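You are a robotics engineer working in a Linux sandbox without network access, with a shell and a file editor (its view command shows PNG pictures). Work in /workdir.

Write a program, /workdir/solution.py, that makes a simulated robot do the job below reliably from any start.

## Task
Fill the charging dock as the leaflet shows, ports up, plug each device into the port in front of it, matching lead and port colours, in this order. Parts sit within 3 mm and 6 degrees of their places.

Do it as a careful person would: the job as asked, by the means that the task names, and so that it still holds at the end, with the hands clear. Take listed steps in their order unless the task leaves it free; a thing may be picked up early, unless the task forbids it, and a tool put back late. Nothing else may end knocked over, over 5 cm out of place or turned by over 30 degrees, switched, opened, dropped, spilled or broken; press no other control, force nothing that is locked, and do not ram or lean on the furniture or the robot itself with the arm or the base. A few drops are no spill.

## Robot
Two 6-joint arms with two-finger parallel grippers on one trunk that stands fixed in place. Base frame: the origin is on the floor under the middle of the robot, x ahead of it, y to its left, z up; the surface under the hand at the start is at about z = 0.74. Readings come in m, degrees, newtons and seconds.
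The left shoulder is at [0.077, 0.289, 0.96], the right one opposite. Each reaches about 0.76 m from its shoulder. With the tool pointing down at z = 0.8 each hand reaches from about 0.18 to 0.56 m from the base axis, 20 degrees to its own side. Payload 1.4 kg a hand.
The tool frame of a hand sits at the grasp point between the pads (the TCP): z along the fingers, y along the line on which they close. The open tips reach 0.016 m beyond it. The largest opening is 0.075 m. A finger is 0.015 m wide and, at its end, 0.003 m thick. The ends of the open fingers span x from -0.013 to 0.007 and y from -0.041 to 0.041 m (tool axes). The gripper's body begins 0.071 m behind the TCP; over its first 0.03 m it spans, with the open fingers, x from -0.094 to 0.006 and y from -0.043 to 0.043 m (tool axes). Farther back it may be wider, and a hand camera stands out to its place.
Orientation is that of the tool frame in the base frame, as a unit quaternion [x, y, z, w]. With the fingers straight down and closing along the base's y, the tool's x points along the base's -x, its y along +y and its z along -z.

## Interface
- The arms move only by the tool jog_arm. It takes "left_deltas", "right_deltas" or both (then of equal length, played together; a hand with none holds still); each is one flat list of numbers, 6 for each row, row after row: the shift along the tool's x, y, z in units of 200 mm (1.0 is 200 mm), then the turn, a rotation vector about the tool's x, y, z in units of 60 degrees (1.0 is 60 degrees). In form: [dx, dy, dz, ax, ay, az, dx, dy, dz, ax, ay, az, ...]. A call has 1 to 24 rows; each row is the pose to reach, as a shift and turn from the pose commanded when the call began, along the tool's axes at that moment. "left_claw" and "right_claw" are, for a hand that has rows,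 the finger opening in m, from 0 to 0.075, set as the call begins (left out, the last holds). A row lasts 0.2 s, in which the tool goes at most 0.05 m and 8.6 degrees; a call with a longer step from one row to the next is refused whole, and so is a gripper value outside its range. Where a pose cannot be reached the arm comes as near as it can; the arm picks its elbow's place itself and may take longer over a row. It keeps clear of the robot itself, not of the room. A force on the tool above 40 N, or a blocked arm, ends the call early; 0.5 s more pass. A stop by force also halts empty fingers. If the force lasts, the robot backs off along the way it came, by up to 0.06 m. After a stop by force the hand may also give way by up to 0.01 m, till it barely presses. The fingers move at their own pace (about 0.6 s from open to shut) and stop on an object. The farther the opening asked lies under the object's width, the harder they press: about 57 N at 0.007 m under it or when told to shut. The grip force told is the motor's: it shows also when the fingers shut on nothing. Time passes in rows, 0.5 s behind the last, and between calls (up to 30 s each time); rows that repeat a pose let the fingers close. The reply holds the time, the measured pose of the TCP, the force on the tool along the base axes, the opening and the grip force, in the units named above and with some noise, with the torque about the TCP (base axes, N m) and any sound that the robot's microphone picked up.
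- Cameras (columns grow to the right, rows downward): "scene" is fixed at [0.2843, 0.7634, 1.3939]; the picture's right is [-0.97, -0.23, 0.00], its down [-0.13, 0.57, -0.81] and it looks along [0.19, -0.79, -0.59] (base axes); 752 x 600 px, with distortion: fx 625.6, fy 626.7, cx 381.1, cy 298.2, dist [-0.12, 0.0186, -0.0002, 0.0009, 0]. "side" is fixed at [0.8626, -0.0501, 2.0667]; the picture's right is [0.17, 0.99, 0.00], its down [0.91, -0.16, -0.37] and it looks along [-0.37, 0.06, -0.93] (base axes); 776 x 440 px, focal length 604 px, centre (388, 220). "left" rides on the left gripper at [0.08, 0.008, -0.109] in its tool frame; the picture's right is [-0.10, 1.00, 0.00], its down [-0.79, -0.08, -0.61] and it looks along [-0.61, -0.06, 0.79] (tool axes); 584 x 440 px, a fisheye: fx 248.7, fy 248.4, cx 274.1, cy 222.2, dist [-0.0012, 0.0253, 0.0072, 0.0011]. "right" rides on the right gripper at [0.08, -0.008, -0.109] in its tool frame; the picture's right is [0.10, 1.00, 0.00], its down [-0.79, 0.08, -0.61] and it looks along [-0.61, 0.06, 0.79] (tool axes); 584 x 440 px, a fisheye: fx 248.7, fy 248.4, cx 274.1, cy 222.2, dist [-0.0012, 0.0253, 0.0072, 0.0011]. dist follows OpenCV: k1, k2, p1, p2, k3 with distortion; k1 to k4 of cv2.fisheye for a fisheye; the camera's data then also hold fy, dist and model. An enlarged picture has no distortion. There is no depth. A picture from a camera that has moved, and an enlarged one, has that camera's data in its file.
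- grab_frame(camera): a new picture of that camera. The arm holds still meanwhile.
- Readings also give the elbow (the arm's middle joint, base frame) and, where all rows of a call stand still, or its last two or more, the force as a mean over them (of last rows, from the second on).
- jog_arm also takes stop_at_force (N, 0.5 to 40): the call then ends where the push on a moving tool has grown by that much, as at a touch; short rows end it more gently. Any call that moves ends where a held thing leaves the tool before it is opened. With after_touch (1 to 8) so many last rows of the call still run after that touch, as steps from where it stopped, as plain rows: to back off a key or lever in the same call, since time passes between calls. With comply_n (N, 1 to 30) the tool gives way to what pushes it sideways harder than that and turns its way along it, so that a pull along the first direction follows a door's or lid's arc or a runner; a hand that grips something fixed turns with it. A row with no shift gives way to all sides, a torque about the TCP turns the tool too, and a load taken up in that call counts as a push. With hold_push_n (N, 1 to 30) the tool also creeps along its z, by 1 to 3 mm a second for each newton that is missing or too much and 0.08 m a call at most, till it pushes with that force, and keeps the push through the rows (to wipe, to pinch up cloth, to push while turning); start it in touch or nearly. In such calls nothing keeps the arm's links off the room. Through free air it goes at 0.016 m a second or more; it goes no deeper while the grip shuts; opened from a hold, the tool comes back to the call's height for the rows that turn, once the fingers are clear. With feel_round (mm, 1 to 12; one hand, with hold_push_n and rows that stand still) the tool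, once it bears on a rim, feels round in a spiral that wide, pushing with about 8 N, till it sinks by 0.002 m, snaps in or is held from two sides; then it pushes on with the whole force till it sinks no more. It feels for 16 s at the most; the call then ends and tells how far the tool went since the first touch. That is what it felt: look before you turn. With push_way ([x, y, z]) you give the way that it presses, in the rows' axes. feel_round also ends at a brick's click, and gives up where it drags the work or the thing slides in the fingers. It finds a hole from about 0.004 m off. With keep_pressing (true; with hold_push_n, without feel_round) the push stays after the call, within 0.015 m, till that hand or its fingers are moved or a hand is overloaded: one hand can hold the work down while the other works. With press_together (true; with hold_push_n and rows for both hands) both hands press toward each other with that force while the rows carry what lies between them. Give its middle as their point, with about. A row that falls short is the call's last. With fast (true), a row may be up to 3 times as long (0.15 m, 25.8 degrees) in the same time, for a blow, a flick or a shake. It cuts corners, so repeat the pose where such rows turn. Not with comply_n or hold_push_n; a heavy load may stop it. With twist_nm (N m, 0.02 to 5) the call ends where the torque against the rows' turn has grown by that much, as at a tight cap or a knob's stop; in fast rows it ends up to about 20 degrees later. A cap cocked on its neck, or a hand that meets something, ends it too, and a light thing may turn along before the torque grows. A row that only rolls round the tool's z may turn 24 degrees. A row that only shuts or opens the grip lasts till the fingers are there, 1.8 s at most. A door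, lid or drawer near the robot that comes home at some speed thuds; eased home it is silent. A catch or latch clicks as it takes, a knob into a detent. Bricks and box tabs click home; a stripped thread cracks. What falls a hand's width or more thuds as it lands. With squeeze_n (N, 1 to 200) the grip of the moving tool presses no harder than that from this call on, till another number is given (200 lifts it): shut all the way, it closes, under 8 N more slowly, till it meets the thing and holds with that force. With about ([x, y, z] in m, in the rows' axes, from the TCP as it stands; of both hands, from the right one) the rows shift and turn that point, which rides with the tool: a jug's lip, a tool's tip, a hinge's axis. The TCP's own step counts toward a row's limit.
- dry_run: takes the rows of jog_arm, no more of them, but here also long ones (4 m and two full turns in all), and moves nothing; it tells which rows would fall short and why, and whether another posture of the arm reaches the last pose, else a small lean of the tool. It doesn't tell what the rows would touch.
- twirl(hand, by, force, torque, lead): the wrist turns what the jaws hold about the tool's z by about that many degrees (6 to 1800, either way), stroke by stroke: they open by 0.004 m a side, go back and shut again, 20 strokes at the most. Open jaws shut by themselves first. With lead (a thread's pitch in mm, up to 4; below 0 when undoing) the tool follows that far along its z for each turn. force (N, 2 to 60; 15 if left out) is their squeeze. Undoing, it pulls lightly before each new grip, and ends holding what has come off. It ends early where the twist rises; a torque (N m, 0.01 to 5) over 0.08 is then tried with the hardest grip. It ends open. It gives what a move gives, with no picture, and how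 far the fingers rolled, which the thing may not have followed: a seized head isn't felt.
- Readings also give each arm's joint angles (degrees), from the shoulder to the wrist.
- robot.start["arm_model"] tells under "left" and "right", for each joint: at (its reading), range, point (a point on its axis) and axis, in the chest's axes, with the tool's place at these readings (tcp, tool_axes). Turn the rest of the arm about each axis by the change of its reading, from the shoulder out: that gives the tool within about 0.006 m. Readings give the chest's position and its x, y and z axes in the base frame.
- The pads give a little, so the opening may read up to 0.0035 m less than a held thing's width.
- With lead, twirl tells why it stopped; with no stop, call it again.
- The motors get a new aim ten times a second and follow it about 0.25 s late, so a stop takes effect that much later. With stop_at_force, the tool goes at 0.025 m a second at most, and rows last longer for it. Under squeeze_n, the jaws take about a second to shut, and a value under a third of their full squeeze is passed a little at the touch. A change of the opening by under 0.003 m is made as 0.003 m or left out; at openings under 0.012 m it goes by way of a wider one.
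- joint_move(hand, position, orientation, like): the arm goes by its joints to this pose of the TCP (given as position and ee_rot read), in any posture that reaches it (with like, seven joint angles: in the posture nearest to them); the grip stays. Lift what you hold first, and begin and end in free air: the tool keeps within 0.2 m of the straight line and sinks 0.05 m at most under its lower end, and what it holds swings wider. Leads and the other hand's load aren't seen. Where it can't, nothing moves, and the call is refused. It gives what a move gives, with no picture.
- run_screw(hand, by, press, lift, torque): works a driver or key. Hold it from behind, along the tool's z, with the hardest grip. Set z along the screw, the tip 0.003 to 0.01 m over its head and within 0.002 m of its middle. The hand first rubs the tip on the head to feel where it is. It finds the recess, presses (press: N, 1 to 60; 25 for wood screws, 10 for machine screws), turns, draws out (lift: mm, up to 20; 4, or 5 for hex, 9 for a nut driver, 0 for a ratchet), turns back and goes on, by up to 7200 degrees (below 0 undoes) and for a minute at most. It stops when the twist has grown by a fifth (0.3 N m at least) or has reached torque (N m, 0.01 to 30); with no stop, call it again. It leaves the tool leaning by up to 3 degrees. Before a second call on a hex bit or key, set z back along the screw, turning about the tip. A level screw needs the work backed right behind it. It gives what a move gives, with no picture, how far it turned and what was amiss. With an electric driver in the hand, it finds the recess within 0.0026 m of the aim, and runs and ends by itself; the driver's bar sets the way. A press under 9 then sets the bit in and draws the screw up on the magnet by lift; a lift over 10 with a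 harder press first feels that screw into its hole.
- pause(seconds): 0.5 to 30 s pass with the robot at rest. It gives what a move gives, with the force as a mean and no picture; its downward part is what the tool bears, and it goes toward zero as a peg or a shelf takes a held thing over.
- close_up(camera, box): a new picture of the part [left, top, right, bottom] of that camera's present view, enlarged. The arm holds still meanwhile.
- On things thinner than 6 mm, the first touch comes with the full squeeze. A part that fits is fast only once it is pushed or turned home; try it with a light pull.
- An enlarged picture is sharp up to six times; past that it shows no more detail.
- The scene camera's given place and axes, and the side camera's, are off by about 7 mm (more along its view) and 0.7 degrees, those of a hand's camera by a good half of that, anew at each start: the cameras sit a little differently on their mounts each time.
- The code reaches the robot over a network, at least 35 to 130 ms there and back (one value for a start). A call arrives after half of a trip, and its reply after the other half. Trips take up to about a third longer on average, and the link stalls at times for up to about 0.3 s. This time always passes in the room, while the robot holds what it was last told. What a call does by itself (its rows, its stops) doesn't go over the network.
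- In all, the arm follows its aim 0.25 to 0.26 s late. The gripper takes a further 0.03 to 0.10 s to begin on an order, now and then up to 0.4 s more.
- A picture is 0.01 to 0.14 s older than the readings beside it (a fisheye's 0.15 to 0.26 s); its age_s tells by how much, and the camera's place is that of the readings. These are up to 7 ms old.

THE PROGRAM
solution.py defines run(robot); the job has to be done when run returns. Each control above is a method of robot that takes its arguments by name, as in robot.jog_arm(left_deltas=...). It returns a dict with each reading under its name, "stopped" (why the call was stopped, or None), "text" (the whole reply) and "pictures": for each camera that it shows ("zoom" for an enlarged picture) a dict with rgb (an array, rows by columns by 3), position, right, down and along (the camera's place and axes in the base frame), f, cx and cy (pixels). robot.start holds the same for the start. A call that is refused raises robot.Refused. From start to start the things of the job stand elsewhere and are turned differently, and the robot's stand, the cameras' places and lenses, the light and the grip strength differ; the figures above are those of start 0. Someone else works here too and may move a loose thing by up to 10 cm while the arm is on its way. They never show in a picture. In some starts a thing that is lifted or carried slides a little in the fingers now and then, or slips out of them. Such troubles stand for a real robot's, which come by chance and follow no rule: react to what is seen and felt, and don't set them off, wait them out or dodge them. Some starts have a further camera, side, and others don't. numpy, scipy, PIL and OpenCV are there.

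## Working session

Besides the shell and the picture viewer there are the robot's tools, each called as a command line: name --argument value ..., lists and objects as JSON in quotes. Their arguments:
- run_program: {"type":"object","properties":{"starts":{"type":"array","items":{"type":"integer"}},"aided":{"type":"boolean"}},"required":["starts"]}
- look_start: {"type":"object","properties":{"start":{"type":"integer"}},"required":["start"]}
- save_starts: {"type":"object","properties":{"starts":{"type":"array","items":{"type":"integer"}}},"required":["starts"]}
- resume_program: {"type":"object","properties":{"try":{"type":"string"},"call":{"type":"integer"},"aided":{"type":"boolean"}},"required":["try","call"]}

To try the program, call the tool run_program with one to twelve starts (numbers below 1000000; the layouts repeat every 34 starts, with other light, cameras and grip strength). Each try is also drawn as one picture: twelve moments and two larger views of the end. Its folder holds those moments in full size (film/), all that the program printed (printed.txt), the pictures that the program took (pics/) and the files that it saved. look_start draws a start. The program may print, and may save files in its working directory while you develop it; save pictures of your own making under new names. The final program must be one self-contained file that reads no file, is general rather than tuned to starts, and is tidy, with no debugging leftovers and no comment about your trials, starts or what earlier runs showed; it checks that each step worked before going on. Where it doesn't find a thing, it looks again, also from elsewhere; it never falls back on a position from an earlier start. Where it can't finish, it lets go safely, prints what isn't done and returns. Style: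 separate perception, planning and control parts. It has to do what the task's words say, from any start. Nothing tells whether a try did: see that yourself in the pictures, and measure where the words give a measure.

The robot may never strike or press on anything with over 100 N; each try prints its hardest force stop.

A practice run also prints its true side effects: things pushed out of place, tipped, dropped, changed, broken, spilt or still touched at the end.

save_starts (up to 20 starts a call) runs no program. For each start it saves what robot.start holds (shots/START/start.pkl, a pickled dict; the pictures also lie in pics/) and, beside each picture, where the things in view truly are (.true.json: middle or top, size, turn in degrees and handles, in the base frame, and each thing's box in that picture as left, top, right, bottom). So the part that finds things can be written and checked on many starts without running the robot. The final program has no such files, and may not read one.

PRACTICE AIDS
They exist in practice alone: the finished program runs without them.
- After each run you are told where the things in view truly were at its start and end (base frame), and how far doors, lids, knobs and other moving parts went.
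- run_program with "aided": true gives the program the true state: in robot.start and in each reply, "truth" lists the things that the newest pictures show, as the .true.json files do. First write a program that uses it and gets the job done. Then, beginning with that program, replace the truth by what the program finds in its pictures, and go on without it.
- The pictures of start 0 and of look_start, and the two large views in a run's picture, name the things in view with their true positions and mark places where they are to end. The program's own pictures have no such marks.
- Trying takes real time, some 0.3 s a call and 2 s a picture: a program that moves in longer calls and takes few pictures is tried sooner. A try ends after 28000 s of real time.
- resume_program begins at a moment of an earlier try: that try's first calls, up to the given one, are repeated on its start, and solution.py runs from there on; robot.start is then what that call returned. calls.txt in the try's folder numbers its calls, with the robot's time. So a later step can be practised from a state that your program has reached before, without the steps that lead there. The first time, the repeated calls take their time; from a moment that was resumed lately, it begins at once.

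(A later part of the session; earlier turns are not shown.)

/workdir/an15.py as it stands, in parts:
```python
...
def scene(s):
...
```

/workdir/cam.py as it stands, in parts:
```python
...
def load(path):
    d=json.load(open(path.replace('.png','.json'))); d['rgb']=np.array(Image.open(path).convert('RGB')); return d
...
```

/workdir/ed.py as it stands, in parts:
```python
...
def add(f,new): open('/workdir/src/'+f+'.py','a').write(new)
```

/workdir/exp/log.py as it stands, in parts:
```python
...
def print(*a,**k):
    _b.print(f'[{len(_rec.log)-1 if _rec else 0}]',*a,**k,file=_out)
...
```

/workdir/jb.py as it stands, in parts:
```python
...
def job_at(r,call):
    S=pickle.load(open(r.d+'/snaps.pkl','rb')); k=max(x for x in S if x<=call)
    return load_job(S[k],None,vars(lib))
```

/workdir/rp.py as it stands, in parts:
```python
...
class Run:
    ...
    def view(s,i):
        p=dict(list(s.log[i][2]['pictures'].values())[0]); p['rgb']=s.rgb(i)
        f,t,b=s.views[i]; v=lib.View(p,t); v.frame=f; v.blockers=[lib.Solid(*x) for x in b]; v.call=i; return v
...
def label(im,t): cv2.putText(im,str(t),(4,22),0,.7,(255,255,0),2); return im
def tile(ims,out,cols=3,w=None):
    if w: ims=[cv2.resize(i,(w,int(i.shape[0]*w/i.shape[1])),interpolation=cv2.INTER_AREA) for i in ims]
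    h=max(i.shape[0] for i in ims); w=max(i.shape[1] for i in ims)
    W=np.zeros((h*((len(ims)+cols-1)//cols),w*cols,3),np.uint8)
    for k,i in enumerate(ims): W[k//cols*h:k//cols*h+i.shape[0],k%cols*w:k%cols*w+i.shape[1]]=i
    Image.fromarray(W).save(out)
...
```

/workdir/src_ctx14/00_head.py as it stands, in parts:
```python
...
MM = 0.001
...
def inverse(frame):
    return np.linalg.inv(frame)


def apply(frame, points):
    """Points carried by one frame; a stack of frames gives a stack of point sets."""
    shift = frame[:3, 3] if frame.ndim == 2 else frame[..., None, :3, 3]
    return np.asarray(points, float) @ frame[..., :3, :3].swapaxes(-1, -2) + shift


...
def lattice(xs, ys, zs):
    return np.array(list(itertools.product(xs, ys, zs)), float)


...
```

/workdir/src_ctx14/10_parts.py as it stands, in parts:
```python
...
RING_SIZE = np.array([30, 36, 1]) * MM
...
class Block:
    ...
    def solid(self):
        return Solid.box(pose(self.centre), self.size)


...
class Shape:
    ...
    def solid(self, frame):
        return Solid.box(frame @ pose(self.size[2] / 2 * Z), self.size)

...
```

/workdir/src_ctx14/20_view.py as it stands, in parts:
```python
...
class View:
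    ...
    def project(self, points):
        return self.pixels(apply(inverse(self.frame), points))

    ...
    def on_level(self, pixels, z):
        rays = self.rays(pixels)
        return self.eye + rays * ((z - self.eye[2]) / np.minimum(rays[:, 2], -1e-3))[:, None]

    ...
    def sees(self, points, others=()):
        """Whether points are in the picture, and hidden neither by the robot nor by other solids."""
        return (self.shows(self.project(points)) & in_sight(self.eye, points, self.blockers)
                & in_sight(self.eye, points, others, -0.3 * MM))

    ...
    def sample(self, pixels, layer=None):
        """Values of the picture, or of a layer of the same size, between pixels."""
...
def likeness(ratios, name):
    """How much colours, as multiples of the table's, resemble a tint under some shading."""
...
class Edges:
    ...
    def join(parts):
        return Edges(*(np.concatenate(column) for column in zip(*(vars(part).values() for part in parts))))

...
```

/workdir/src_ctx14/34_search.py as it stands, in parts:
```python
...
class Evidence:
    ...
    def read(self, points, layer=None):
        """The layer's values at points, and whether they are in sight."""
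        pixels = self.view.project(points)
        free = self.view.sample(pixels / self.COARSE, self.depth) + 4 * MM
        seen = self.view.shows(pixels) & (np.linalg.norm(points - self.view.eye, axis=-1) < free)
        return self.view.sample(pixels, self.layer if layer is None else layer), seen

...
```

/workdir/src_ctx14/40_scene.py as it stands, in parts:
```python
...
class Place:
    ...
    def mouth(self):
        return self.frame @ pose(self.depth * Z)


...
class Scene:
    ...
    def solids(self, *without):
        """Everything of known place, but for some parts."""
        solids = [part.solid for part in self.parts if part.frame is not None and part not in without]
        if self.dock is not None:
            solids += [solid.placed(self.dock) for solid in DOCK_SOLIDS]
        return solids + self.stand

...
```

View /workdir/pics/a.png

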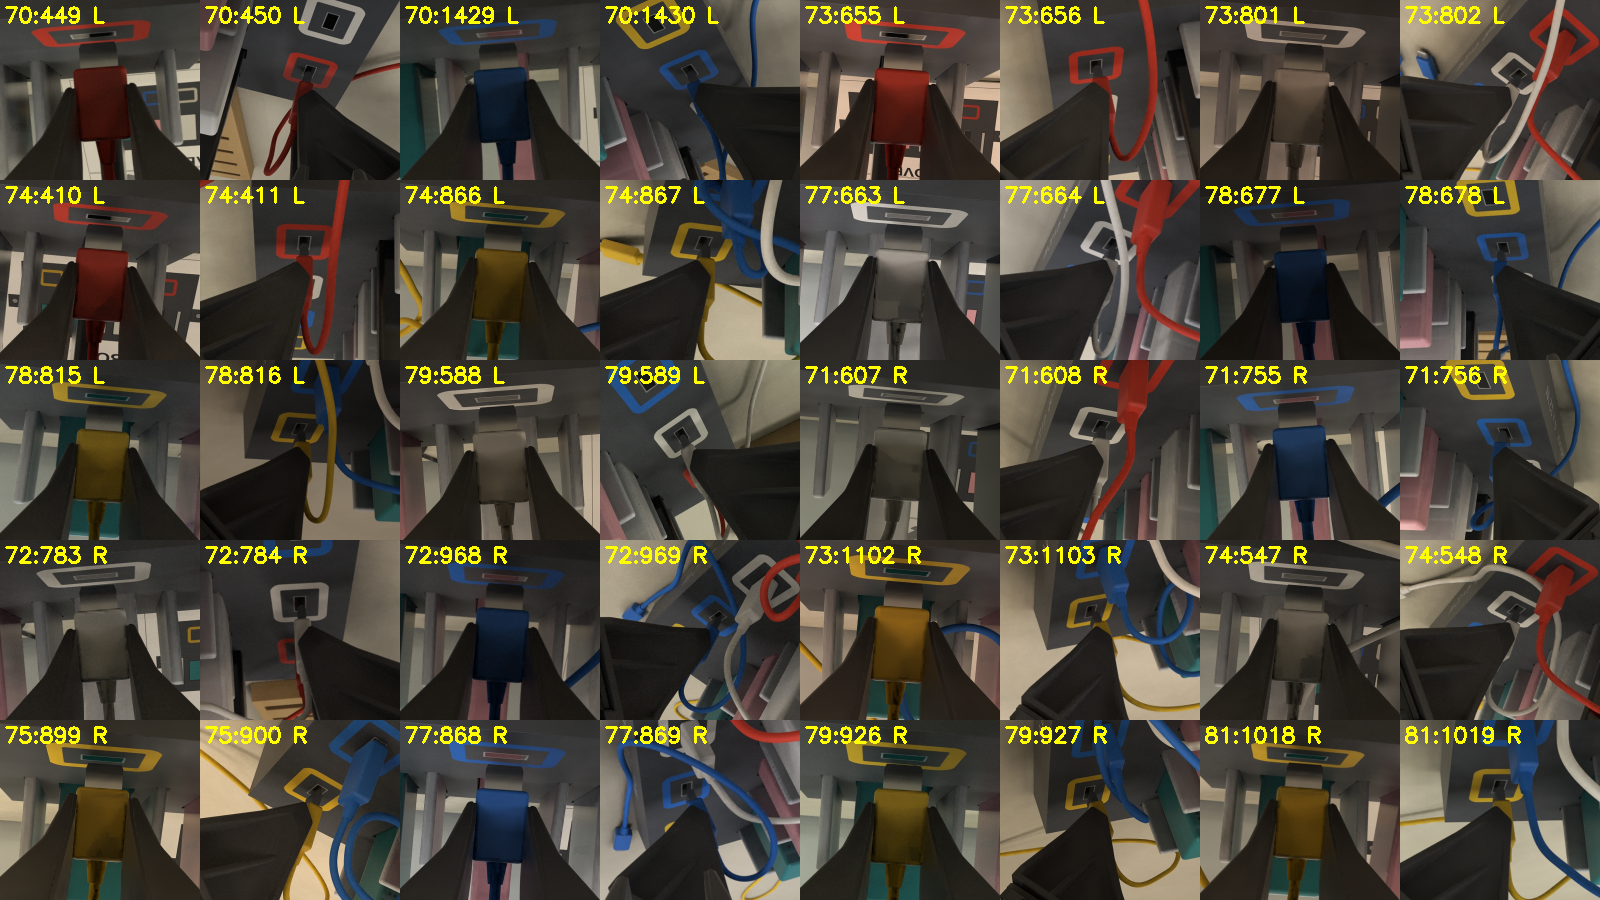

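```bash
cd /workdir && sed -n 1,140p src/20_view.py | grep -v "^$" | cut -c1-190 && cat jb.py && sed -n 1,40p fits.py && grep -n "def likeness" -A14 src/*.py | cut -c1-200
```

```text
# ======================================================================
# Perception: pictures and edge fitting
# ======================================================================
class View:
    """A picture with its lens, and the camera's pose in the base frame."""
    def __init__(self, picture, table=None):
        self.rgb = picture["rgb"]
        self.height, self.width = self.rgb.shape[:2]
        self.focal = np.array([picture["f"], picture.get("fy", picture["f"])], float)
        self.centre = np.array([picture["cx"], picture["cy"]], float)
        self.lens = picture.get("model")
        self.dist = np.array(picture.get("dist", []), float)
        axes = np.array([picture["right"], picture["down"], picture["along"]], float).T
        self.told = pose(picture["position"], Rotation.from_matrix(axes).as_matrix())
        self.frame = self.told
        self.blockers = []
        self.image = cv2.GaussianBlur(self.rgb.astype(np.float32), (0, 0), 0.7)
        self.table = self.table_colour() if table is None else table
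        colours = self.image[::5, ::5].reshape(-1, 3)
        for _ in range(2):
            bare = likeness(colours / self.table, "table") > 0.5
            if bare.mean() > 0.12:
                self.table = np.median(colours[bare], axis=0)
    @property
    def eye(self):
        return self.frame[:3, 3]
    def pixels(self, points):
        """Pixels of points that are given in the camera's own axes."""
        points = np.asarray(points, float)
        side, depth = points[..., :2], points[..., 2:]
        if self.lens == "fisheye":
            radius = np.maximum(np.linalg.norm(side, axis=-1, keepdims=True), 1e-9)
            angle = np.arctan2(radius, depth)
            flat = side / radius * angle * np.polyval(np.r_[self.dist[::-1], 1], angle ** 2)
            return np.where(angle < 1.13, flat * self.focal + self.centre, -1e4)
        flat = side / np.maximum(depth, 1e-4)
        if self.lens:
            k1, k2, p1, p2, k3 = self.dist
            x, y = flat[..., 0], flat[..., 1]
            r2 = np.minimum(x * x + y * y, 1.5)
            gain = 1 + r2 * (k1 + r2 * (k2 + r2 * k3))
            flat = np.stack([x * gain + 2 * p1 * x * y + p2 * (r2 + 2 * x * x),
                             y * gain + p1 * (r2 + 2 * y * y) + 2 * p2 * x * y], -1)
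        return np.clip(flat * self.focal + self.centre, -1e4, 1e4)
    def project(self, points):
        return self.pixels(apply(inverse(self.frame), points))
    def rays(self, pixels):
        """Unit directions, in the base frame, of the lines of sight through pixels."""
        pixels = np.asarray(pixels, float).reshape(-1, 1, 2)
        matrix = np.array([[self.focal[0], 0, self.centre[0]], [0, self.focal[1], self.centre[1]], [0, 0, 1]])
        if self.lens == "fisheye":
            flat = cv2.fisheye.undistortPoints(pixels, matrix, self.dist)
        else:
            flat = cv2.undistortPoints(pixels, matrix, self.dist if self.lens else None)
        flat = flat.reshape(-1, 2)
        return unit(np.c_[flat, np.ones(len(flat))]) @ self.frame[:3, :3].T
    def on_level(self, pixels, z):
        rays = self.rays(pixels)
        return self.eye + rays * ((z - self.eye[2]) / np.minimum(rays[:, 2], -1e-3))[:, None]
    def shows(self, pixels, margin=2):
        u, v = pixels[..., 0], pixels[..., 1]
        return (u >= margin) & (v >= margin) & (u < self.width - 1 - margin) & (v < self.height - 1 - margin)
    def sees(self, points, others=()):
        """Whether points are in the picture, and hidden neither by the robot nor by other solids."""
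        return (self.shows(self.project(points)) & in_sight(self.eye, points, self.blockers)
                & in_sight(self.eye, points, others, -0.3 * MM))
    def box_around(self, points, margin):
        """The part of the picture that holds some points, no smaller than enlarging is worth."""
        pixels = self.project(points)
        pixels = pixels[pixels[:, 0] > -1e3]
        if not len(pixels):
            raise Setback("the camera looks the wrong way")
        size = np.array([self.width, self.height]) - 1
        low, high = np.clip(pixels.min(0) - margin, 0, size), np.clip(pixels.max(0) + margin, 0, size)
        half = np.maximum((high - low) / 2, 42)
        middle = np.clip((low + high) / 2, half, size - half)
        return [int(value) for value in np.r_[middle - half, middle + half]]
    def sample(self, pixels, layer=None):
        """Values of the picture, or of a layer of the same size, between pixels."""
        layer = self.image if layer is None else layer
        flat = pixels.reshape(-1, 2).astype(np.float32)
        padded = np.resize(flat, (len(flat) // 256 + 1, 256, 2))
        values = cv2.remap(layer, padded[..., 0], padded[..., 1], cv2.INTER_LINEAR)
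        values = values.reshape((-1,) + layer.shape[2:])[:len(flat)]
        return values.reshape(pixels.shape[:-1] + layer.shape[2:])
    def table_colour(self):
        """The commonest light colour among the pixels that look at the work area."""
        pixels = self.project(level_grid((0.2, 0.7), (-0.55, 0.5), TABLE_Z, 0.006))
        colours = self.sample(pixels[self.shows(pixels)])
        if len(colours) < 30:
            colours = self.image[::6, ::6].reshape(-1, 3)
        light = colours[colours[:, 1] > 0.6 * np.percentile(colours[:, 1], 90)]
        return np.maximum(np.median(light, axis=0), 1.0)
def level_grid(xs, ys, z, step):
    x, y = np.meshgrid(np.arange(*xs, step), np.arange(*ys, step), indexing="ij")
    return np.stack([x, y, np.full_like(x, z)], -1)
def likeness(ratios, name):
    """How much colours, as multiples of the table's, resemble a tint under some shading."""
    tint = TINTS[name]
    logs = np.log(np.maximum(ratios, 0.02) / tint.ratios)
    shade = logs.mean(-1)
    hue = np.sum((logs - shade[..., None]) ** 2, -1)
    return np.exp(-0.5 * (hue / tint.hue_spread ** 2 + (shade / tint.shade_spread) ** 2))
@dataclass
class Edges:
    """Points on edges, each with the edge's direction and a direction across it.
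    `contrast` is the change of colour to expect when crossing that way, zero if unknown.
    `inside` then names the tint that is left behind, if that is known. `inward` limits the
    search on that side, where another edge runs close by.
    """
    points: np.ndarray
    along: np.ndarray
    across: np.ndarray
    contrast: np.ndarray
    inside: np.ndarray
    inward: np.ndarray
    @staticmethod
    def line(start, end, across, inside="", outside="", step=2 * MM, inward=np.inf):
        start, end = np.asarray(start, float), np.asarray(end, float)
"""helper: job snapshots"""
import pickle
from fits import *
import lib
lib.NOTES=[]
_src=open('exp/log.py').read().split('import pickle as _pk, builtins')[0]
exec(_src)
def job_at(r,call):
    S=pickle.load(open(r.d+'/snaps.pkl','rb')); k=max(x for x in S if x<=call)
    return load_job(S[k],None,vars(lib))
import sys
from rp import *
from lib import *
SH={s.name:s for s in (DIVIDER,RACK,*DEVICES,*WIDE_PLUGS,*NARROW_PLUGS)}
def show(r,calls,cols=3,w=520,out='pics/a.png',crop=False):
    ims=[]
    for c in calls:
        v=r.view(c); im=v.rgb.copy(); P=None
        for n in r.notes:
            if n[0]=='fit' and n[1]==c:
                P=apply(n[3],shape_edges(SH[n[2]],v,n[3]).points); draw(v,P,im=im)
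        for n in r.tagged('dock'): draw(v,apply(n[1],DOCK_EDGES.points),(255,0,255),im=im)
        ims.append(label(im,c))
    tile(ims,out,cols,w)
if __name__=='__main__':
    r=Run(sys.argv[1]); show(r,[int(x) for x in sys.argv[4:]],int(sys.argv[2]),int(sys.argv[3]))
src/20_view.py:114:def likeness(ratios, name):
src/20_view.py-115-    """How much colours, as multiples of the table's, resemble a tint under some shading."""
src/20_view.py-116-    tint = TINTS[name]
src/20_view.py-117-    logs = np.log(np.maximum(ratios, 0.02) / tint.ratios)
src/20_view.py-118-    shade = logs.mean(-1)
src/20_view.py-119-    hue = np.sum((logs - shade[..., None]) ** 2, -1)
src/20_view.py-120-    return np.exp(-0.5 * (hue / tint.hue_spread ** 2 + (shade / tint.shade_spread) ** 2))
src/20_view.py-121-
src/20_view.py-122-
src/20_view.py-123-@dataclass
src/20_view.py-124-class Edges:
src/20_view.py-125-    """Points on edges, each with the edge's direction and a direction across it.
src/20_view.py-126-
src/20_view.py-127-    `contrast` is the change of colour to expect when crossing that way, zero if unknown.
src/20_view.py-128-    `inside` then names the tint that is left behind, if that is known. `inward` limits the
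```

```bash
cd /workdir && cat src/38_leads.py | head -70 && python3 - <<'E'
from ed import *
add('38_leads','''

def cord_share(view, mouth, colour, others):
    """How much of the room just above a port of the dock is taken by a cord, as far as it would show against the dock's top."""
    pixels = view.project(apply(mouth, lattice((-6, 0, 6), range(-11, 12), range(12)) * MM))
    backdrop = view.on_level(pixels, mouth[2, 3])
    inside_ring = np.min(RING_SIZE[:2] / 2 - np.abs(apply(inverse(mouth), backdrop)[:, :2]), 1)
    plain = (np.abs(inside_ring - 2 * MM) > 4.5 * MM) & view.sees(backdrop, others)
    ratios = view.sample(pixels) / view.table
    return np.sum(plain & (likeness(ratios, colour) > np.maximum(likeness(ratios, "dock"), 0.05))) / max(plain.sum(), 50)
''')
E
python3 build.py exp/log.py && cat > an87.py <<'E'
"""cord_share at every wide gauge before TRY"""
import re
from jb import *
ims=[]
for d in sorted(glob.glob(f'runs/{sys.argv[1]}_*')):
    r=Run(d); lines=open(d+'/out.txt').read().split('\n'); last=None; out=[]
    for i,l in enumerate(lines):
        m=re.match(r'\[(\d+)\] +gauge (wide|narrow) (\w+)',l)
        if m: last=(int(m[1]),m[2],m[3])
        m=re.match(r'\[(\d+)\] +TRY (\d)',l)
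        if m and last[1]=='wide':
            c=last[0]; j=job_at(r,c); L=[x for x in j.scene.leads if x.colour==last[2]][0]; v=r.view(c)
            f=[n[3] for n in r.notes if n[0]=='fit' and n[1]==c][-1]
            s=cord_share(v,L.port.mouth,last[2],[*j.scene.solids(L.wide,L.narrow),L.wide.shape.solid(f)])
            out.append(f'{c}{last[2][0]}{m[2]}:{s:.2f}')
    print(r.seed,' '.join(out))
E
python3 an87.py 036
```

```text
# ======================================================================
# Perception: leads
# ======================================================================

def plug_pivot(shape, frame):
    """A level frame in the middle of a lying plug, with x along its length."""
    return flat_pose(*apply(frame, shape.body.centre), heading(frame[:3, 2]))


def plug_poses(shape, views, evidence, spot, others):
    """Likely poses of a plug near a spot, each with a merit that grows with its colour's and its edges' agreement."""
    low, high = np.maximum(spot - 0.045, (-1, -1, TABLE_Z + 3 * MM)), spot + (0.045, 0.045, 0.025)
    for score, frame, rests in search(shape, evidence, low, high, ROLLING, tumbling=True):
        prior = spreads([2, 2, 1.5], [6, 2 if rests else 5, 5])
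        fits = [fit_part([view], shape, frame, plug_pivot(shape, frame), prior, others, FINE_REACHES[1:4]) for view in views]
        yield score + 0.1 * rests + sum(fit.support * fit.count for fit in fits) / max(sum(fit.count for fit in fits), 40), frame


def squared(shape, frame):
    """The pose that closing fingers give a lying plug: rolled flat or on edge, and down on the table if that is near."""
    stance = LYING[int(abs(frame[2, 0]) < 0.84 * abs(frame[2, 1]))]
    pitch = np.degrees(np.arcsin(frame[2, 2]))
    stance = turn(-Y, pitch * (abs(pitch) > 8)) @ stance
    middle = apply(frame, shape.body.centre)
    level = middle[2] - np.abs(stance[2]) @ shape.body.size / 2
    propped = TABLE_Z + 9 * MM * max(stance[2, 2], 0)
    return resting(shape, stance, middle, heading(frame[:3, 2]), propped if level < propped + 8 * MM else level)


def cord_filters(yaw):
    """Weights, on a grid of millimetres, that average along a cord and over the strip on either side of it."""
    cells = lattice(range(-13, 14), range(-13, 14), [0]) @ turn(Z, yaw)
    along, across = (cells[:, k].reshape(27, 27) for k in (0, 1))
    bands = [np.clip(half + 0.5 - np.abs(across - middle), 0, 1) * (np.abs(along) < 7.5) for middle, half in ((0, 1), (-7, 2.5), (7, 2.5))]
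    return [(band / band.sum()).astype(np.float32) for band in bands]


def cord_points(views, colour, low, high, solids):
    """Points where all views that see them show a cord on the table with room beside it, and its direction there."""
    grid, yaws = level_grid((low[0], high[0]), (low[1], high[1]), TABLE_Z + CORD_RADIUS, MM), np.arange(0, 180, 15.0)
    sharp, weakest, voters = 0.0, 1.0, 0
    for view in views:
        ratios = view.sample(view.project(grid)) / view.table
        own, table = likeness(ratios, colour), likeness(ratios, "table")
        anything = np.max([likeness(ratios, name) for name in (*COLOURS, "black")], 0)
        own, anything = ((layer / (layer + table + 0.12)).astype(np.float32) for layer in (own, anything))
        ridges = []
        for middle, *sides in map(cord_filters, yaws):
            ridges.append(cv2.filter2D(own, -1, middle) - np.maximum(*(cv2.filter2D(anything, -1, side) for side in sides)))
        seen = ndimage.minimum_filter(np.kron(view.sees(grid[::4, ::4], solids), np.ones((4, 4), bool))[:len(grid), :grid.shape[1]], 13)
        sharp = sharp + np.maximum(ridges, 0) * seen
        weakest = np.minimum(weakest, np.where(seen, ndimage.maximum_filter(np.array(ridges), (3, 5, 5), mode="wrap"), 1))
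        voters = voters + seen
    merit = sharp / np.maximum(voters, 1) * (weakest > 0.17) * (voters >= min(2, len(views)))
    best = merit.max(0)
    peaks = (best == ndimage.maximum_filter(best, 5)) & (best > 0.17)
    return grid[peaks], yaws[merit.argmax(0)[peaks]]
70 449r0:0.00 1294w0:0.00 1429b0:0.00 1572y0:0.00
71 464r0:0.01 607w0:0.02 755b0:0.00 892y0:0.14 918y1:0.03
72 635r0:0.00 783w0:0.00 968b0:0.00 1248y0:0.00
73 655r0:0.00 801w0:0.00 961b0:0.00 1102y0:0.00
74 410r0:0.00 547w0:0.00 700b0:0.10 866y0:0.00 1036y0:0.00
75 472r0:0.00 615w0:0.01 746b0:0.45 899y0:0.00
76 517r0:0.09 543r1:0.14 752w0:0.04 925w0:0.00 954w1:0.00 1054w0:0.04 1206b0:0.12 1358y0:0.00
77 507r0:0.00 663w0:0.02 868b0:0.00 1048y0:0.00
78 391r0:0.00 534w0:0.00 677b0:0.00 815y0:0.00
79 429r0:0.00 588w0:0.00 745b0:0.00 926y0:0.00
80 675r0:0.00
81 510r0:0.10 682w0:0.00 863b0:0.24 1018y0:0.00
```

```bash
cd /workdir && grep -n "TINTS = " -A16 src/10_parts.py | cut -c1-170; grep -n "def solid" -A4 src/10_parts.py; cat > an88.py <<'E'
from jb import *
ims=[]
for a in sys.argv[1:]:
    b,s,c,col=a.split(':'); c=int(c); r=Run(f'runs/{b}_start{s}'); j=job_at(r,c); L=[x for x in j.scene.leads if x.colour==col][0]; v=r.view(c)
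    f=[n[3] for n in r.notes if n[0]=='fit' and n[1]==c][-1]; mouth=L.port.mouth; others=[*j.scene.solids(L.wide,L.narrow),L.wide.shape.solid(f)]
    pixels = v.project(apply(mouth, lattice((-6, 0, 6), range(-11, 12), range(12)) * MM))
    backdrop = v.on_level(pixels, mouth[2, 3])
    inside_ring = np.min(RING_SIZE[:2] / 2 - np.abs(apply(inverse(mouth), backdrop)[:, :2]), 1)
    plain = (np.abs(inside_ring - 2 * MM) > 4.5 * MM) & v.sees(backdrop, others)
    ratios = v.sample(pixels) / v.table
    hit=plain & (likeness(ratios, col) > np.maximum(likeness(ratios, "dock"), 0.05))
    im=v.rgb.copy()
    for p,h in zip(pixels[plain],hit[plain]): cv2.circle(im,tuple(int(x) for x in p),1,(255,0,255) if h else (0,255,0),-1)
    lo=np.maximum(pixels.min(0)-50,0).astype(int); hi=(pixels.max(0)+50).astype(int)
    print(a,plain.sum(),hit.sum(),np.percentile(ratios[plain].mean(1),[10,50,70,80,90,97]).round(2))
    ims.append(label(cv2.resize(im[lo[1]:hi[1],lo[0]:hi[0]],(400,300)),a))
tile(ims,'pics/a.png',4)
E
python3 an88.py 036:76:752:white 036:76:1054:white 036:71:607:white 036:77:663:white 036:71:918:yellow 036:71:464:red 036:81:510:red 036:76:925:white
```

```text
31:TINTS = {
32-    "table": Tint((1.0, 1.0, 1.0), 0.025), "dock": Tint((0.43, 0.47, 0.58)), "hole": Tint((0.15, 0.16, 0.2)),
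33-    "red": Tint((1.0, 0.38, 0.35), 0.25), "white": Tint((0.98, 1.005, 1.07), 0.033, 0.4),
34-    "blue": Tint((0.3, 0.62, 1.25), 0.3), "yellow": Tint((1.15, 1.0, 0.38), 0.25),
35-    "teal": Tint((0.25, 0.5, 0.55), 0.2), "pink": Tint((0.86, 0.64, 0.72), 0.08),
36-    "grey": Tint((0.66, 0.675, 0.725), 0.04), "black": Tint((0.17, 0.17, 0.17), 0.3, 0.7),
37-    "wood": Tint((0.84, 0.71, 0.55), 0.06), "finger": Tint((0.3, 0.3, 0.33)),
38-}
39-
40-
41-@dataclass
42-class Block:
43-    """A box with rounded edges."""
44-    centre: np.ndarray
45-    size: np.ndarray
46-    rounding: float
47-    tint: str
54:    def solid(self):
55-        return Solid.box(pose(self.centre), self.size)
56-
57-
58-@dataclass(eq=False)
--
94:    def solid(self, frame):
95-        return Solid.box(frame @ pose(self.size[2] / 2 * Z), self.size)
96-
97-    def skin(self):
98-        """Points all over the part's edges and faces."""
036:76:752:white 276 11 [0.31 0.39 0.44 0.49 0.64 0.72]
036:76:1054:white 256 10 [0.33 0.5  0.57 0.62 0.68 0.76]
036:71:607:white 260 4 [0.21 0.46 0.49 0.52 0.61 0.65]
036:77:663:white 275 5 [0.37 0.43 0.5  0.51 0.6  0.62]
036:71:918:yellow 233 6 [0.2  0.32 0.35 0.36 0.37 0.5 ]
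036:71:464:red 272 2 [0.03 0.41 0.43 0.44 0.44 0.6 ]
036:81:510:red 355 37 [0.22 0.39 0.44 0.46 0.53 0.54]
036:76:925:white 341 1 [0.22 0.31 0.35 0.36 0.38 0.45]
```

View /workdir/pics/a.png

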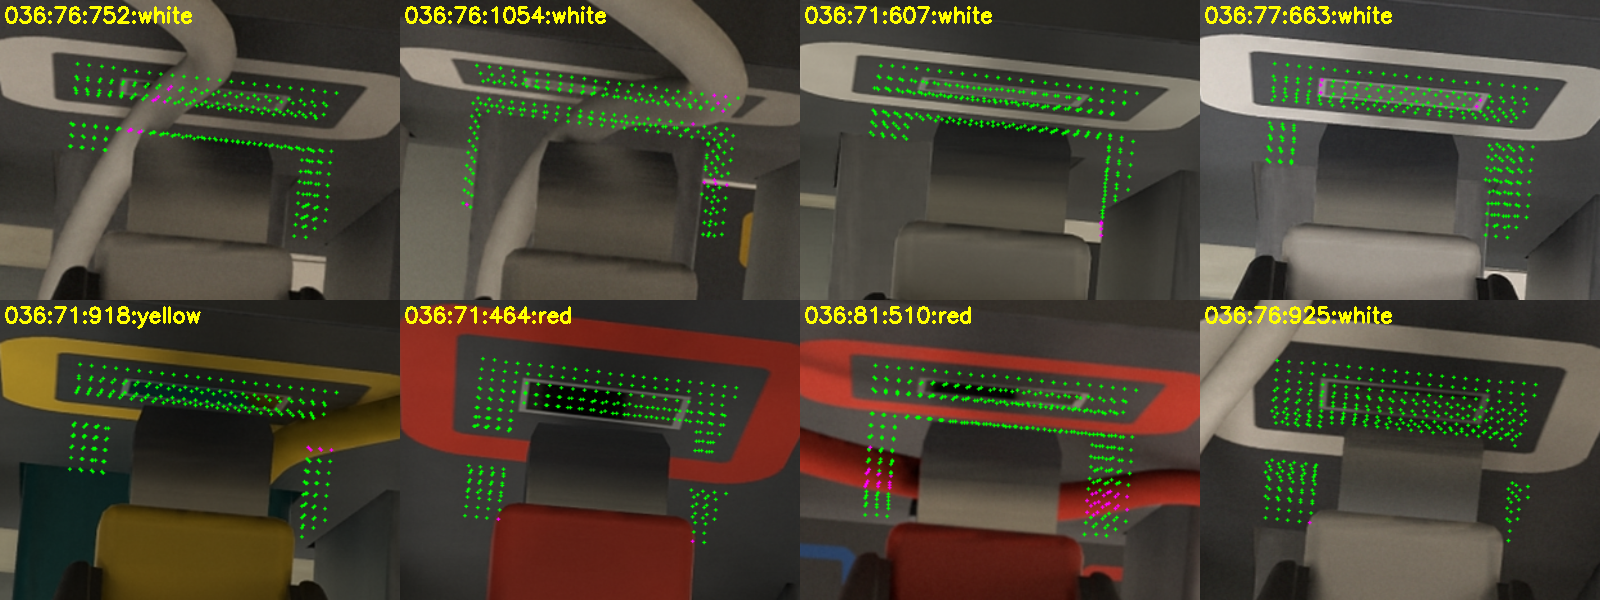

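```bash
cd /workdir && cat > an87.py <<'E'
"""cord_share at every wide gauge before TRY"""
import re
from jb import *
def loop_share(view,mouth,others):
    g=lattice(range(-8,9),range(-11,12),[0]); g=g[(np.abs(g[:,0])>5)|(np.abs(g[:,1])>8)]
    P=apply(mouth,g*MM); seen=view.sees(P,others)
    if seen.sum()<20: return -1
    c=view.sample(view.project(P[seen]))
    return np.mean((c/np.percentile(c,40,0)).max(1)>1.35)
for d in sorted(glob.glob(f'runs/{sys.argv[1]}_*')):
    r=Run(d); lines=open(d+'/out.txt').read().split('\n'); last=None; out=[]
    for i,l in enumerate(lines):
        m=re.match(r'\[(\d+)\] +gauge (wide|narrow) (\w+)',l)
        if m: last=(int(m[1]),m[2],m[3])
        m=re.match(r'\[(\d+)\] +(TRY (\d)|dip)',l) 
        if m and last and last[1]=='wide':
            c=last[0]; j=job_at(r,c); L=[x for x in j.scene.leads if x.colour==last[2]][0]; v=r.view(c)
            f=[n[3] for n in r.notes if n[0]=='fit' and n[1]==c][-1]; O=[*j.scene.solids(L.wide,L.narrow),L.wide.shape.solid(f)]
            s=cord_share(v,L.port.mouth,last[2],O); a=loop_share(v,L.port.mouth,O)
            b=loop_share(r.view(c+1),L.port.mouth,O) if any(n[0]=='fit' and n[1]==c+1 for n in r.notes) else -1
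            out.append(f'{c}{last[2][0]}:{100*s:.0f}/{100*a:.0f}/{100*b:.0f}'); last=None
    print(r.seed,'  '.join(out))
E
python3 an87.py 036; python3 an87.py 029
```

```text
70 449r:0/15/0  1294w:0/1/0  1429b:0/0/0  1572y:0/5/0
71 464r:1/0/1  607w:2/0/17  755b:0/0/0  892y:14/30/29  918y:3/36/57
72 635r:0/1/38  783w:0/0/1  968b:0/22/22  1248y:0/0/0
73 655r:0/1/5  801w:0/0/1  961b:0/0/1  1102y:0/5/5
74 410r:0/0/22  547w:0/12/10  700b:10/12/21  866y:0/21/14  1036y:0/0/0
75 472r:0/0/13  615w:1/0/10  746b:45/67/49  899y:0/0/3
76 517r:9/12/48  543r:14/48/0  752w:4/17/42  925w:0/6/18  954w:0/-100/-100  1054w:4/25/36  1206b:12/12/66  1358y:0/0/1
77 507r:0/0/0  663w:2/0/39  868b:0/0/14  1048y:0/3/10
78 391r:0/0/0  534w:0/0/0  677b:0/0/0  815y:0/8/14
79 429r:0/0/0  588w:0/0/0  745b:0/0/16  926y:0/20/16
80 675r:0/0/5
81 510r:10/0/0  682w:0/0/0  863b:24/50/51  1018y:0/0/15
55 440r:0/40/44  720w:1/0/23  880b:0/3/55  1044y:0/15/16
56 458r:0/0/0  837w:3/0/8  976b:0/0/0  1245y:0/9/12
57 519r:10/19/26  741w:0/25/20  978b:0/25/51  1189y:0/22/18
59 415r:0/0/22  561w:0/0/47  725b:0/0/3  870y:0/0/46
60 434r:0/0/22  571w:0/0/26  726b:0/0/0  919y:0/2/18
63 418r:0/0/0  567w:0/0/18  798b:0/0/40  1013y:0/11/7
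64 687r:8/0/0  953w:0/0/0  1192w:0/0/0  1280b:0/0/0
65 564r:0/0/27  712w:0/15/55  885b:0/2/17  1102y:0/6/39
66 552r:0/0/0  811w:0/0/0  1095b:22/54/28
67 475r:0/0/23  751w:0/0/0  950b:0/0/0  1085y:0/2/16
68 673r:0/0/1  844w:2/0/0  1187b:0/0/2
69 459r:0/0/0  748w:1/0/0  946b:0/0/0
```

```bash
cd /workdir && python3 - <<'E'
s=open('an87.py').read()
a=s.index('def loop_share'); b=s.index('for d in sorted')
s=s[:a]+'''def loop_share(view,mouth,others):
    g=lattice(range(-8,9),range(-11,12),[0]); g=g[(np.abs(g[:,0])>7)|(np.abs(g[:,1])>10)]
    P=np.array([apply(mouth,g*MM),apply(mouth,g*MM*(1.55,1.4,1))]); seen=view.sees(P[0],others)&view.sees(P[1],others)
    if seen.sum()<20: return -1
    c=np.log(view.sample(view.project(P[:,seen]))+1); st=c[1]-c[0]; u=np.median(st,0)
    return np.mean(st@u<0.5*u@u)
'''+s[b:]
open('an87.py','w').write(s)
E
python3 an87.py 036; python3 an87.py 029
```

```text
70 449r:0/0/0  1294w:0/0/0  1429b:0/0/0  1572y:0/0/0
71 464r:1/0/0  607w:2/0/0  755b:0/0/0  892y:14/13/12  918y:3/12/38
72 635r:0/0/42  783w:0/0/0  968b:0/0/0  1248y:0/0/0
73 655r:0/0/0  801w:0/0/0  961b:0/0/0  1102y:0/0/0
74 410r:0/0/0  547w:0/0/0  700b:10/11/17  866y:0/0/0  1036y:0/0/0
75 472r:0/0/0  615w:1/0/0  746b:45/38/16  899y:0/0/4
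76 517r:9/11/23  543r:14/32/12  752w:4/12/24  925w:0/3/22  954w:0/-100/-100  1054w:4/47/20  1206b:12/1/41  1358y:0/0/0
77 507r:0/0/0  663w:2/0/35  868b:0/0/0  1048y:0/0/11
78 391r:0/0/0  534w:0/0/0  677b:0/0/0  815y:0/0/0
79 429r:0/0/0  588w:0/0/0  745b:0/0/0  926y:0/0/10
80 675r:0/0/0
81 510r:10/0/0  682w:0/0/0  863b:24/31/32  1018y:0/0/10
55 440r:0/0/0  720w:1/0/0  880b:0/5/47  1044y:0/0/0
56 458r:0/0/0  837w:3/0/2  976b:0/0/0  1245y:0/0/4
57 519r:10/14/0  741w:0/0/0  978b:0/0/37  1189y:0/0/2
59 415r:0/0/23  561w:0/0/33  725b:0/0/0  870y:0/0/16
60 434r:0/0/0  571w:0/0/11  726b:0/0/0  919y:0/0/4
63 418r:0/0/0  567w:0/0/0  798b:0/0/15  1013y:0/0/8
64 687r:8/0/0  953w:0/0/0  1192w:0/0/0  1280b:0/0/0
65 564r:0/0/33  712w:0/0/39  885b:0/0/0  1102y:0/0/10
66 552r:0/0/0  811w:0/11/0  1095b:22/29/23
67 475r:0/0/0  751w:0/0/0  950b:0/0/0  1085y:0/0/0
68 673r:0/0/0  844w:2/0/0  1187b:0/0/0
69 459r:0/0/0  748w:1/0/0  946b:0/0/0
```

```bash
cd /workdir && for d in runs/036_* runs/029_*; do echo -n "${d#runs/} "; grep -h "pinched\|  laid" $d/out.txt | awk '{printf "%s%.1f/%.0f%s", ($2=="pinched"?"":">"), $3, $4, ($2=="laid"?"  ":"")}'; echo; done; grep -n "TUG\|SETBACK\|pinched\|PICK\|NOTUG\|RAKE" runs/036_start70/out.txt | awk -F'[][]' '$2>500 && $2<1300' | cut -c1-150
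```

```text
036_start70 2.5/25>2.5/24  0.7/58>0.0/46  2.3/22>2.5/22  3.0/21>3.0/21  2.5/21>2.5/21  0.9/35>0.5/33  
036_start71 1.9/23>2.2/23  2.2/23>2.4/24  2.2/23>2.2/24  
036_start72 2.4/21>2.4/21  0.0/36>0.0/36  2.2/24>2.2/22  1.5/33>1.5/33  2.6/21>2.6/20  2.2/24>2.4/22  
036_start73 2.1/23>2.1/23  0.0/39>0.0/38  1.3/36>1.1/35  0.0/38>0.0/38  
036_start74 2.6/21>2.3/20  2.0/19>1.7/17  0.7/53>0.0/44  2.3/23>2.3/23  2.3/30>2.0/28  
036_start75 2.4/21>2.4/22  2.4/16>2.4/16  0.7/53>0.3/51  1.0/50>0.7/48  
036_start76 2.4/22>2.4/22  0.0/36>0.0/37  0.5/54>0.0/42  0.0/39>0.0/39  
036_start77 2.6/24>2.6/24  2.2/27>1.9/26  2.6/21>2.6/22  2.1/23>2.2/22  2.6/21>2.7/22  
036_start78 2.7/22>2.7/22  0.4/60>0.0/48  0.8/53>0.0/37  0.0/42>0.0/42  
036_start79 2.3/22>2.3/23  0.0/42>0.0/42  2.1/22>2.1/22  0.8/47>0.8/46  2.7/19>2.7/20  
036_start80 2.3/25>2.3/25  
036_start81 2.5/28>2.2/27  2.5/19>2.5/19  2.5/23>2.5/23  2.0/27>1.7/26  
029_start55 2.4/24>2.4/21  2.7/17>2.7/18  2.7/22>2.7/22  2.4/19>2.4/18  
029_start56 2.7/23>2.7/22  2.0/22>2.3/22  2.3/20>2.3/19  2.3/22>2.3/22  2.3/23>2.3/24  
029_start57 2.5/24>2.8/22  2.8/22>2.8/22  1.0/44>0.7/42  2.0/21>2.2/21  1.9/27>1.7/26  2.0/21>2.0/22  2.8/24>2.5/24  
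029_start59 2.7/20>2.7/22  0.4/36>0.0/25  1.2/35>1.6/36  2.3/24>2.3/24  
029_start60 2.3/22>2.4/22  0.6/59>0.0/47  0.0/43>0.0/42  0.0/34>0.0/33  
029_start63 2.3/22>2.3/23  1.8/31>2.0/31  2.5/24>2.3/23  2.0/29>1.6/28  2.2/23>2.2/23  2.3/22>2.3/23  
029_start64 2.5/21>2.5/21  0.2/35>0.0/25  2.9/23>2.9/23  2.3/26>2.3/26  2.5/18
029_start65 2.1/23>2.1/23  0.0/43>0.0/43  1.1/24>1.1/23  2.1/33>2.1/32  0.2/35>0.0/24  
029_start66 2.5/19>2.6/20  1.1/26>1.0/25  2.2/21>2.2/21  
029_start67 2.4/21>2.6/22  0.0/41>0.0/41  2.4/22>2.4/23  2.4/17>2.4/17  
029_start68 2.4/23>2.4/24  0.0/32>0.0/32  2.4/23>2.4/22  2.4/23>2.4/23  2.4/22>2.4/23  
029_start69 2.3/31>2.3/31  0.0/42>0.0/42  0.0/46>0.0/46  
328:[575] TUG 26 [ 609.1  -303.45  755.2 ] [-45. -45.  -0.] 0.18402217226677114
332:[583]   pinched 0.7 57.5
355:[727] NOTUG 0
356:[727] SETBACK the wide white plug is nowhere to be seen
364:[768] NOTUG 0
365:[774] NOTUG 0
366:[774] SETBACK no way for the wide white plug
388:[913] NOTUG 0
389:[913] SETBACK the wide white plug is nowhere to be seen
394:[929] PICK wide white plug 7.8 right [-4.95 21.07  0.  ] 0.016
396:[932] PICK wide white plug 6.5 right [17.71 27.92 -0.  ] 0.016
398:[934] PICK wide white plug 6.8 right [30.68 25.65 -0.  ] 0.016
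400:[936] PICK wide white plug 7.0 right [46.01 24.82  0.  ] 0.016
402:[938] PICK wide white plug 7.5 right [58.38 24.76  0.  ] 0.016
405:[946] SETBACK the fingers missed the wide white plug
429:[1104] NOTUG 0
430:[1104] SETBACK the wide white plug is nowhere to be seen
444:[1180] TUG 14 [ 648.06 -439.99  754.7 ] [ 30. -49.   0.] 0.21850165689448464
448:[1189]   pinched 2.3 21.5
455:[1226] TUG 16 [380.34  23.22 756.42] [-75. -30.   0.] 0.2157493560466306
459:[1236]   pinched 3.0 21.2
465:[1255] PICK wide white plug 19.9 left [ 32.71 -20.    -0.  ] 0.007
```

```bash
cd /workdir && python3 - <<'E'
import pickle,glob,numpy as np
from scipy.spatial.transform import Rotation as R
rows=[]
for d in sorted(glob.glob('runs/036_*')):
    log=pickle.load(open(d+'/log.pkl','rb'))[0]; hist={'left':[],'right':[]}; prev=None
    for k,(n,kw,r) in enumerate(log):
        if n!='jog_arm' or 'refused' in r: continue
        h='left' if 'left_deltas' in kw else 'right'
        if kw.get('squeeze_n')==20:
            z=R.from_quat(r[h+'_ee_rot']).as_matrix()
            rows.append((r[h+'_finger_force'],d[-2:],k,h[0],round(r[h+'_width']*1000,1),'before',round(prev[h+'_width']*1000,1),'asks',hist[h][-3:],'tilt',round(np.degrees(np.arccos(-z[2,2]))),'Fz',prev[h+'_ft_force'][2],r[h+'_ft_force'][2],'dt',round(r['t']-prev['t'],1)))
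        if h+'_claw' in kw: hist[h].append(round(kw[h+'_claw']*1000,1))
        prev=r
for x in sorted(rows): print(*x)
E
```

```text
16.0 75 578 r 2.4 before 15.0 asks [23.8, 0.0, 14.5] tilt 49 Fz 9.6 8.7 dt 2.0
18.7 81 642 r 2.5 before 14.0 asks [19.5, 0.0, 14.5] tilt 48 Fz 11.3 9.0 dt 1.8
19.0 74 509 r 2.0 before 13.9 asks [23.8, 0.0, 14.5] tilt 40 Fz 9.3 6.8 dt 1.9
19.3 79 885 r 2.7 before 12.6 asks [13.0, 1.2, 13.0] tilt 1 Fz 10.2 9.7 dt 1.7
21.0 72 1156 r 2.6 before 12.8 asks [13.0, 1.2, 13.0] tilt 4 Fz 15.3 14.5 dt 2.0
21.1 70 1388 r 2.5 before 13.1 asks [0.0, 16.0, 13.0] tilt 16 Fz 8.7 5.5 dt 1.8
21.1 74 370 r 2.6 before 12.9 asks [0.0, 17.0, 13.0] tilt 14 Fz 9.3 9.9 dt 1.8
21.2 70 1236 l 3.0 before 12.9 asks [0.0, 19.9, 13.0] tilt 31 Fz 13.7 10.1 dt 1.8
21.2 75 429 r 2.4 before 12.9 asks [0.0, 17.0, 13.0] tilt 2 Fz 9.5 9.7 dt 1.8
21.4 72 580 r 2.4 before 12.8 asks [0.0, 53.0, 13.0] tilt 3 Fz 8.4 6.4 dt 2.0
21.4 77 827 r 2.6 before 13.0 asks [0.0, 19.9, 13.0] tilt 3 Fz 9.6 10.6 dt 2.3
21.4 77 1006 r 2.6 before 13.1 asks [13.0, 1.2, 13.0] tilt 3 Fz 13.2 10.8 dt 1.8
21.5 70 1189 r 2.3 before 13.1 asks [0.0, 25.0, 13.0] tilt 51 Fz 9.4 7.0 dt 1.8
22.1 79 709 r 2.1 before 14.9 asks [23.5, 0.0, 14.5] tilt 16 Fz 11.7 10.9 dt 2.0
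22.2 76 476 r 2.4 before 13.2 asks [0.0, 65.0, 13.0] tilt 13 Fz 12.0 12.3 dt 1.8
22.3 79 383 r 2.3 before 12.6 asks [0.0, 39.0, 13.0] tilt 15 Fz 11.2 10.7 dt 1.8
22.4 78 346 r 2.7 before 12.9 asks [20.0, 75.0, 13.0] tilt 14 Fz 13.7 15.8 dt 2.3
22.6 77 972 r 2.1 before 12.6 asks [0.0, 19.9, 13.0] tilt 33 Fz 8.6 9.5 dt 1.8
22.7 71 710 r 2.2 before 13.2 asks [0.0, 19.9, 13.0] tilt 15 Fz 8.6 7.4 dt 2.0
22.8 74 824 r 2.3 before 13.2 asks [0.0, 19.9, 13.0] tilt 46 Fz 13.7 12.6 dt 1.8
22.9 81 817 r 2.5 before 12.9 asks [0.0, 19.9, 13.0] tilt 14 Fz 12.2 9.2 dt 1.7
23.0 71 566 r 1.9 before 13.0 asks [0.0, 19.9, 13.0] tilt 41 Fz 10.8 8.5 dt 1.8
23.1 71 852 r 2.2 before 13.8 asks [23.5, 0.0, 14.5] tilt 41 Fz 10.4 10.9 dt 1.7
23.3 73 612 r 2.1 before 13.2 asks [0.0, 17.0, 13.0] tilt 15 Fz 8.7 9.3 dt 1.8
23.8 72 1193 r 2.2 before 12.5 asks [13.0, 1.2, 13.0] tilt 4 Fz 14.2 11.9 dt 1.8
24.3 77 461 r 2.6 before 12.6 asks [0.0, 33.0, 13.0] tilt 3 Fz 9.1 10.3 dt 1.8
24.4 72 930 r 2.2 before 12.8 asks [0.0, 19.9, 13.0] tilt 33 Fz 8.5 10.5 dt 1.9
24.7 70 404 r 2.5 before 12.4 asks [0.0, 39.0, 13.0] tilt 1 Fz 22.8 22.0 dt 1.9
25.3 80 634 r 2.3 before 12.6 asks [0.0, 33.0, 13.0] tilt 1 Fz 6.5 7.5 dt 1.9
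27.1 77 625 r 2.2 before 14.1 asks [19.5, 0.0, 14.5] tilt 43 Fz 9.5 8.4 dt 2.0
27.3 81 981 r 2.0 before 14.0 asks [23.8, 0.0, 14.5] tilt 39 Fz 11.8 9.3 dt 2.0
27.7 81 470 r 2.5 before 13.2 asks [0.0, 24.0, 13.0] tilt 15 Fz 16.6 15.9 dt 1.8
29.8 74 938 r 2.3 before 12.9 asks [0.0, 23.8, 13.0] tilt 16 Fz 9.7 12.3 dt 1.8
33.3 72 1123 r 1.5 before 13.0 asks [0.0, 19.9, 13.0] tilt 32 Fz 11.2 12.0 dt 1.7
35.3 70 1532 r 0.9 before 13.8 asks [19.5, 0.0, 14.5] tilt 41 Fz 10.7 7.9 dt 2.2
35.7 72 743 r 0.0 before 12.5 asks [0.0, 19.9, 13.0] tilt 42 Fz 10.6 10.1 dt 2.0
36.2 73 922 r 1.3 before 13.0 asks [0.0, 19.9, 13.0] tilt 30 Fz 12.1 11.9 dt 1.8
36.5 76 713 r 0.0 before 13.0 asks [19.9, 0.0, 13.0] tilt 44 Fz 8.6 6.9 dt 1.9
38.0 73 1062 r 0.0 before 12.8 asks [0.0, 19.9, 13.0] tilt 45 Fz 9.9 8.3 dt 1.8
38.9 73 761 r 0.0 before 12.6 asks [0.0, 19.9, 13.0] tilt 50 Fz 11.7 8.8 dt 1.8
39.4 76 1320 r 0.0 before 12.7 asks [0.0, 19.9, 13.0] tilt 44 Fz 9.5 8.8 dt 1.7
41.9 78 778 r 0.0 before 14.8 asks [23.5, 0.0, 14.5] tilt 30 Fz 9.1 9.0 dt 2.0
42.0 79 539 r 0.0 before 14.7 asks [23.5, 0.0, 14.5] tilt 41 Fz 12.6 9.7 dt 1.7
46.7 79 850 r 0.8 before 13.0 asks [0.0, 19.9, 13.0] tilt 51 Fz 7.7 7.2 dt 1.8
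50.0 75 860 r 1.0 before 12.9 asks [0.0, 19.9, 13.0] tilt 45 Fz 9.0 7.1 dt 1.8
52.8 74 662 r 0.7 before 12.9 asks [0.0, 19.9, 13.0] tilt 46 Fz 8.9 7.7 dt 1.6
53.2 78 636 r 0.8 before 14.4 asks [23.5, 0.0, 14.5] tilt 15 Fz 11.0 10.8 dt 2.2
53.3 75 708 r 0.7 before 12.9 asks [0.0, 19.9, 13.0] tilt 30 Fz 10.7 8.8 dt 2.0
53.7 76 1168 r 0.5 before 12.5 asks [0.0, 19.9, 13.0] tilt 44 Fz 9.3 8.1 dt 1.8
57.5 70 583 r 0.7 before 14.7 asks [23.5, 0.0, 14.5] tilt 46 Fz 8.5 6.9 dt 1.9
59.8 78 488 r 0.4 before 14.8 asks [23.5, 0.0, 14.5] tilt 40 Fz 10.4 8.1 dt 1.8
```

```bash
cd /workdir && python3 - <<'E'
import pickle,glob,numpy as np,collections
out=collections.defaultdict(list)
for d in sorted(glob.glob('runs/*')):
    try: log=pickle.load(open(d+'/log.pkl','rb'))
    except Exception as e: continue
    if isinstance(log,tuple): log=log[0]
    for k,(n,kw,r) in enumerate(log):
        if n!='jog_arm' or 'refused' in r: continue
        for h in ('left','right'):
            c=kw.get(h+'_claw')
            if c is not None and (0<c<0.004 or (c==0 and kw.get('squeeze_n',200)<200)):
                out[(round(c*1000,1),kw.get('squeeze_n'))].append(f"{d[5:8]}:{r[h+'_width']*1000:.1f}/{r[h+'_finger_force']:.0f}")
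for k,v in out.items(): print(k,len(v),' '.join(v[:60]))
E
```

```text
Traceback (most recent call last):
  File "<stdin>", line 7, in <module>
ValueError: too many values to unpack (expected 3)
```

```bash
cd /workdir && python3 - <<'E'
import pickle,glob,numpy as np,collections
out=collections.defaultdict(list)
for d in sorted(glob.glob('runs/*')):
    try: log=pickle.load(open(d+'/log.pkl','rb'))
    except Exception as e: continue
    if isinstance(log,tuple): log=log[0]
    for e in log:
        if len(e)!=3: continue
        n,kw,r=e
        if n!='jog_arm' or 'refused' in r: continue
        for h in ('left','right'):
            c=kw.get(h+'_claw')
            if c is not None and (0<c<0.004 or (c==0 and kw.get('squeeze_n',200)<200)):
                out[(round(c*1000,1),kw.get('squeeze_n'))].append(f"{d[5:8]}:{r[h+'_width']*1000:.1f}/{r[h+'_finger_force']:.0f}")
for k,v in out.items(): print(k,len(v),' '.join(v[:50]))
E
```

```text
(1.2, None) 102 024:1.4/58 024:1.7/57 024:0.7/58 024:1.7/57 024:1.0/58 024:0.0/42 024:1.8/58 024:1.2/57 024:0.0/42 024:0.3/57 024:0.6/53 024:0.0/41 024:0.0/42 024:1.5/54 024:0.0/42 024:0.0/42 024:1.2/54 024:1.2/54 024:1.4/54 024:1.5/54 024:0.9/54 024:1.3/56 024:0.0/43 024:1.4/57 024:3.2/6 024:0.0/42 024:1.6/55 024:0.0/42 024:0.0/42 024:0.0/42 024:0.7/55 024:0.0/43 024:1.2/55 024:1.0/55 024:1.1/55 024:0.5/57 024:0.0/45 024:1.2/54 028:1.6/58 028:0.0/46 028:1.0/58 028:0.0/44 028:1.3/58 028:0.0/40 028:0.0/44 028:0.7/57 028:1.2/56 028:0.0/46 028:1.5/53 028:0.7/53
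(1.2, 20) 106 029:2.4/24 029:2.7/17 029:2.7/22 029:2.4/19 029:2.7/23 029:2.0/22 029:2.3/20 029:2.3/22 029:2.3/23 029:2.5/24 029:2.8/22 029:1.0/44 029:2.0/21 029:1.9/27 029:2.0/21 029:2.8/24 029:2.7/20 029:0.4/36 029:1.2/35 029:2.3/24 029:2.3/22 029:0.6/59 029:0.0/43 029:0.0/34 029:2.3/22 029:1.8/31 029:2.5/24 029:2.0/29 029:2.2/23 029:2.3/22 029:2.5/21 029:0.2/35 029:2.9/23 029:2.3/26 029:2.5/18 029:2.1/23 029:0.0/43 029:1.1/24 029:2.1/33 029:0.2/35 029:2.5/19 029:1.1/26 029:2.2/21 029:2.4/21 029:0.0/41 029:2.4/22 029:2.4/17 029:2.4/23 029:0.0/32 029:2.4/23
```

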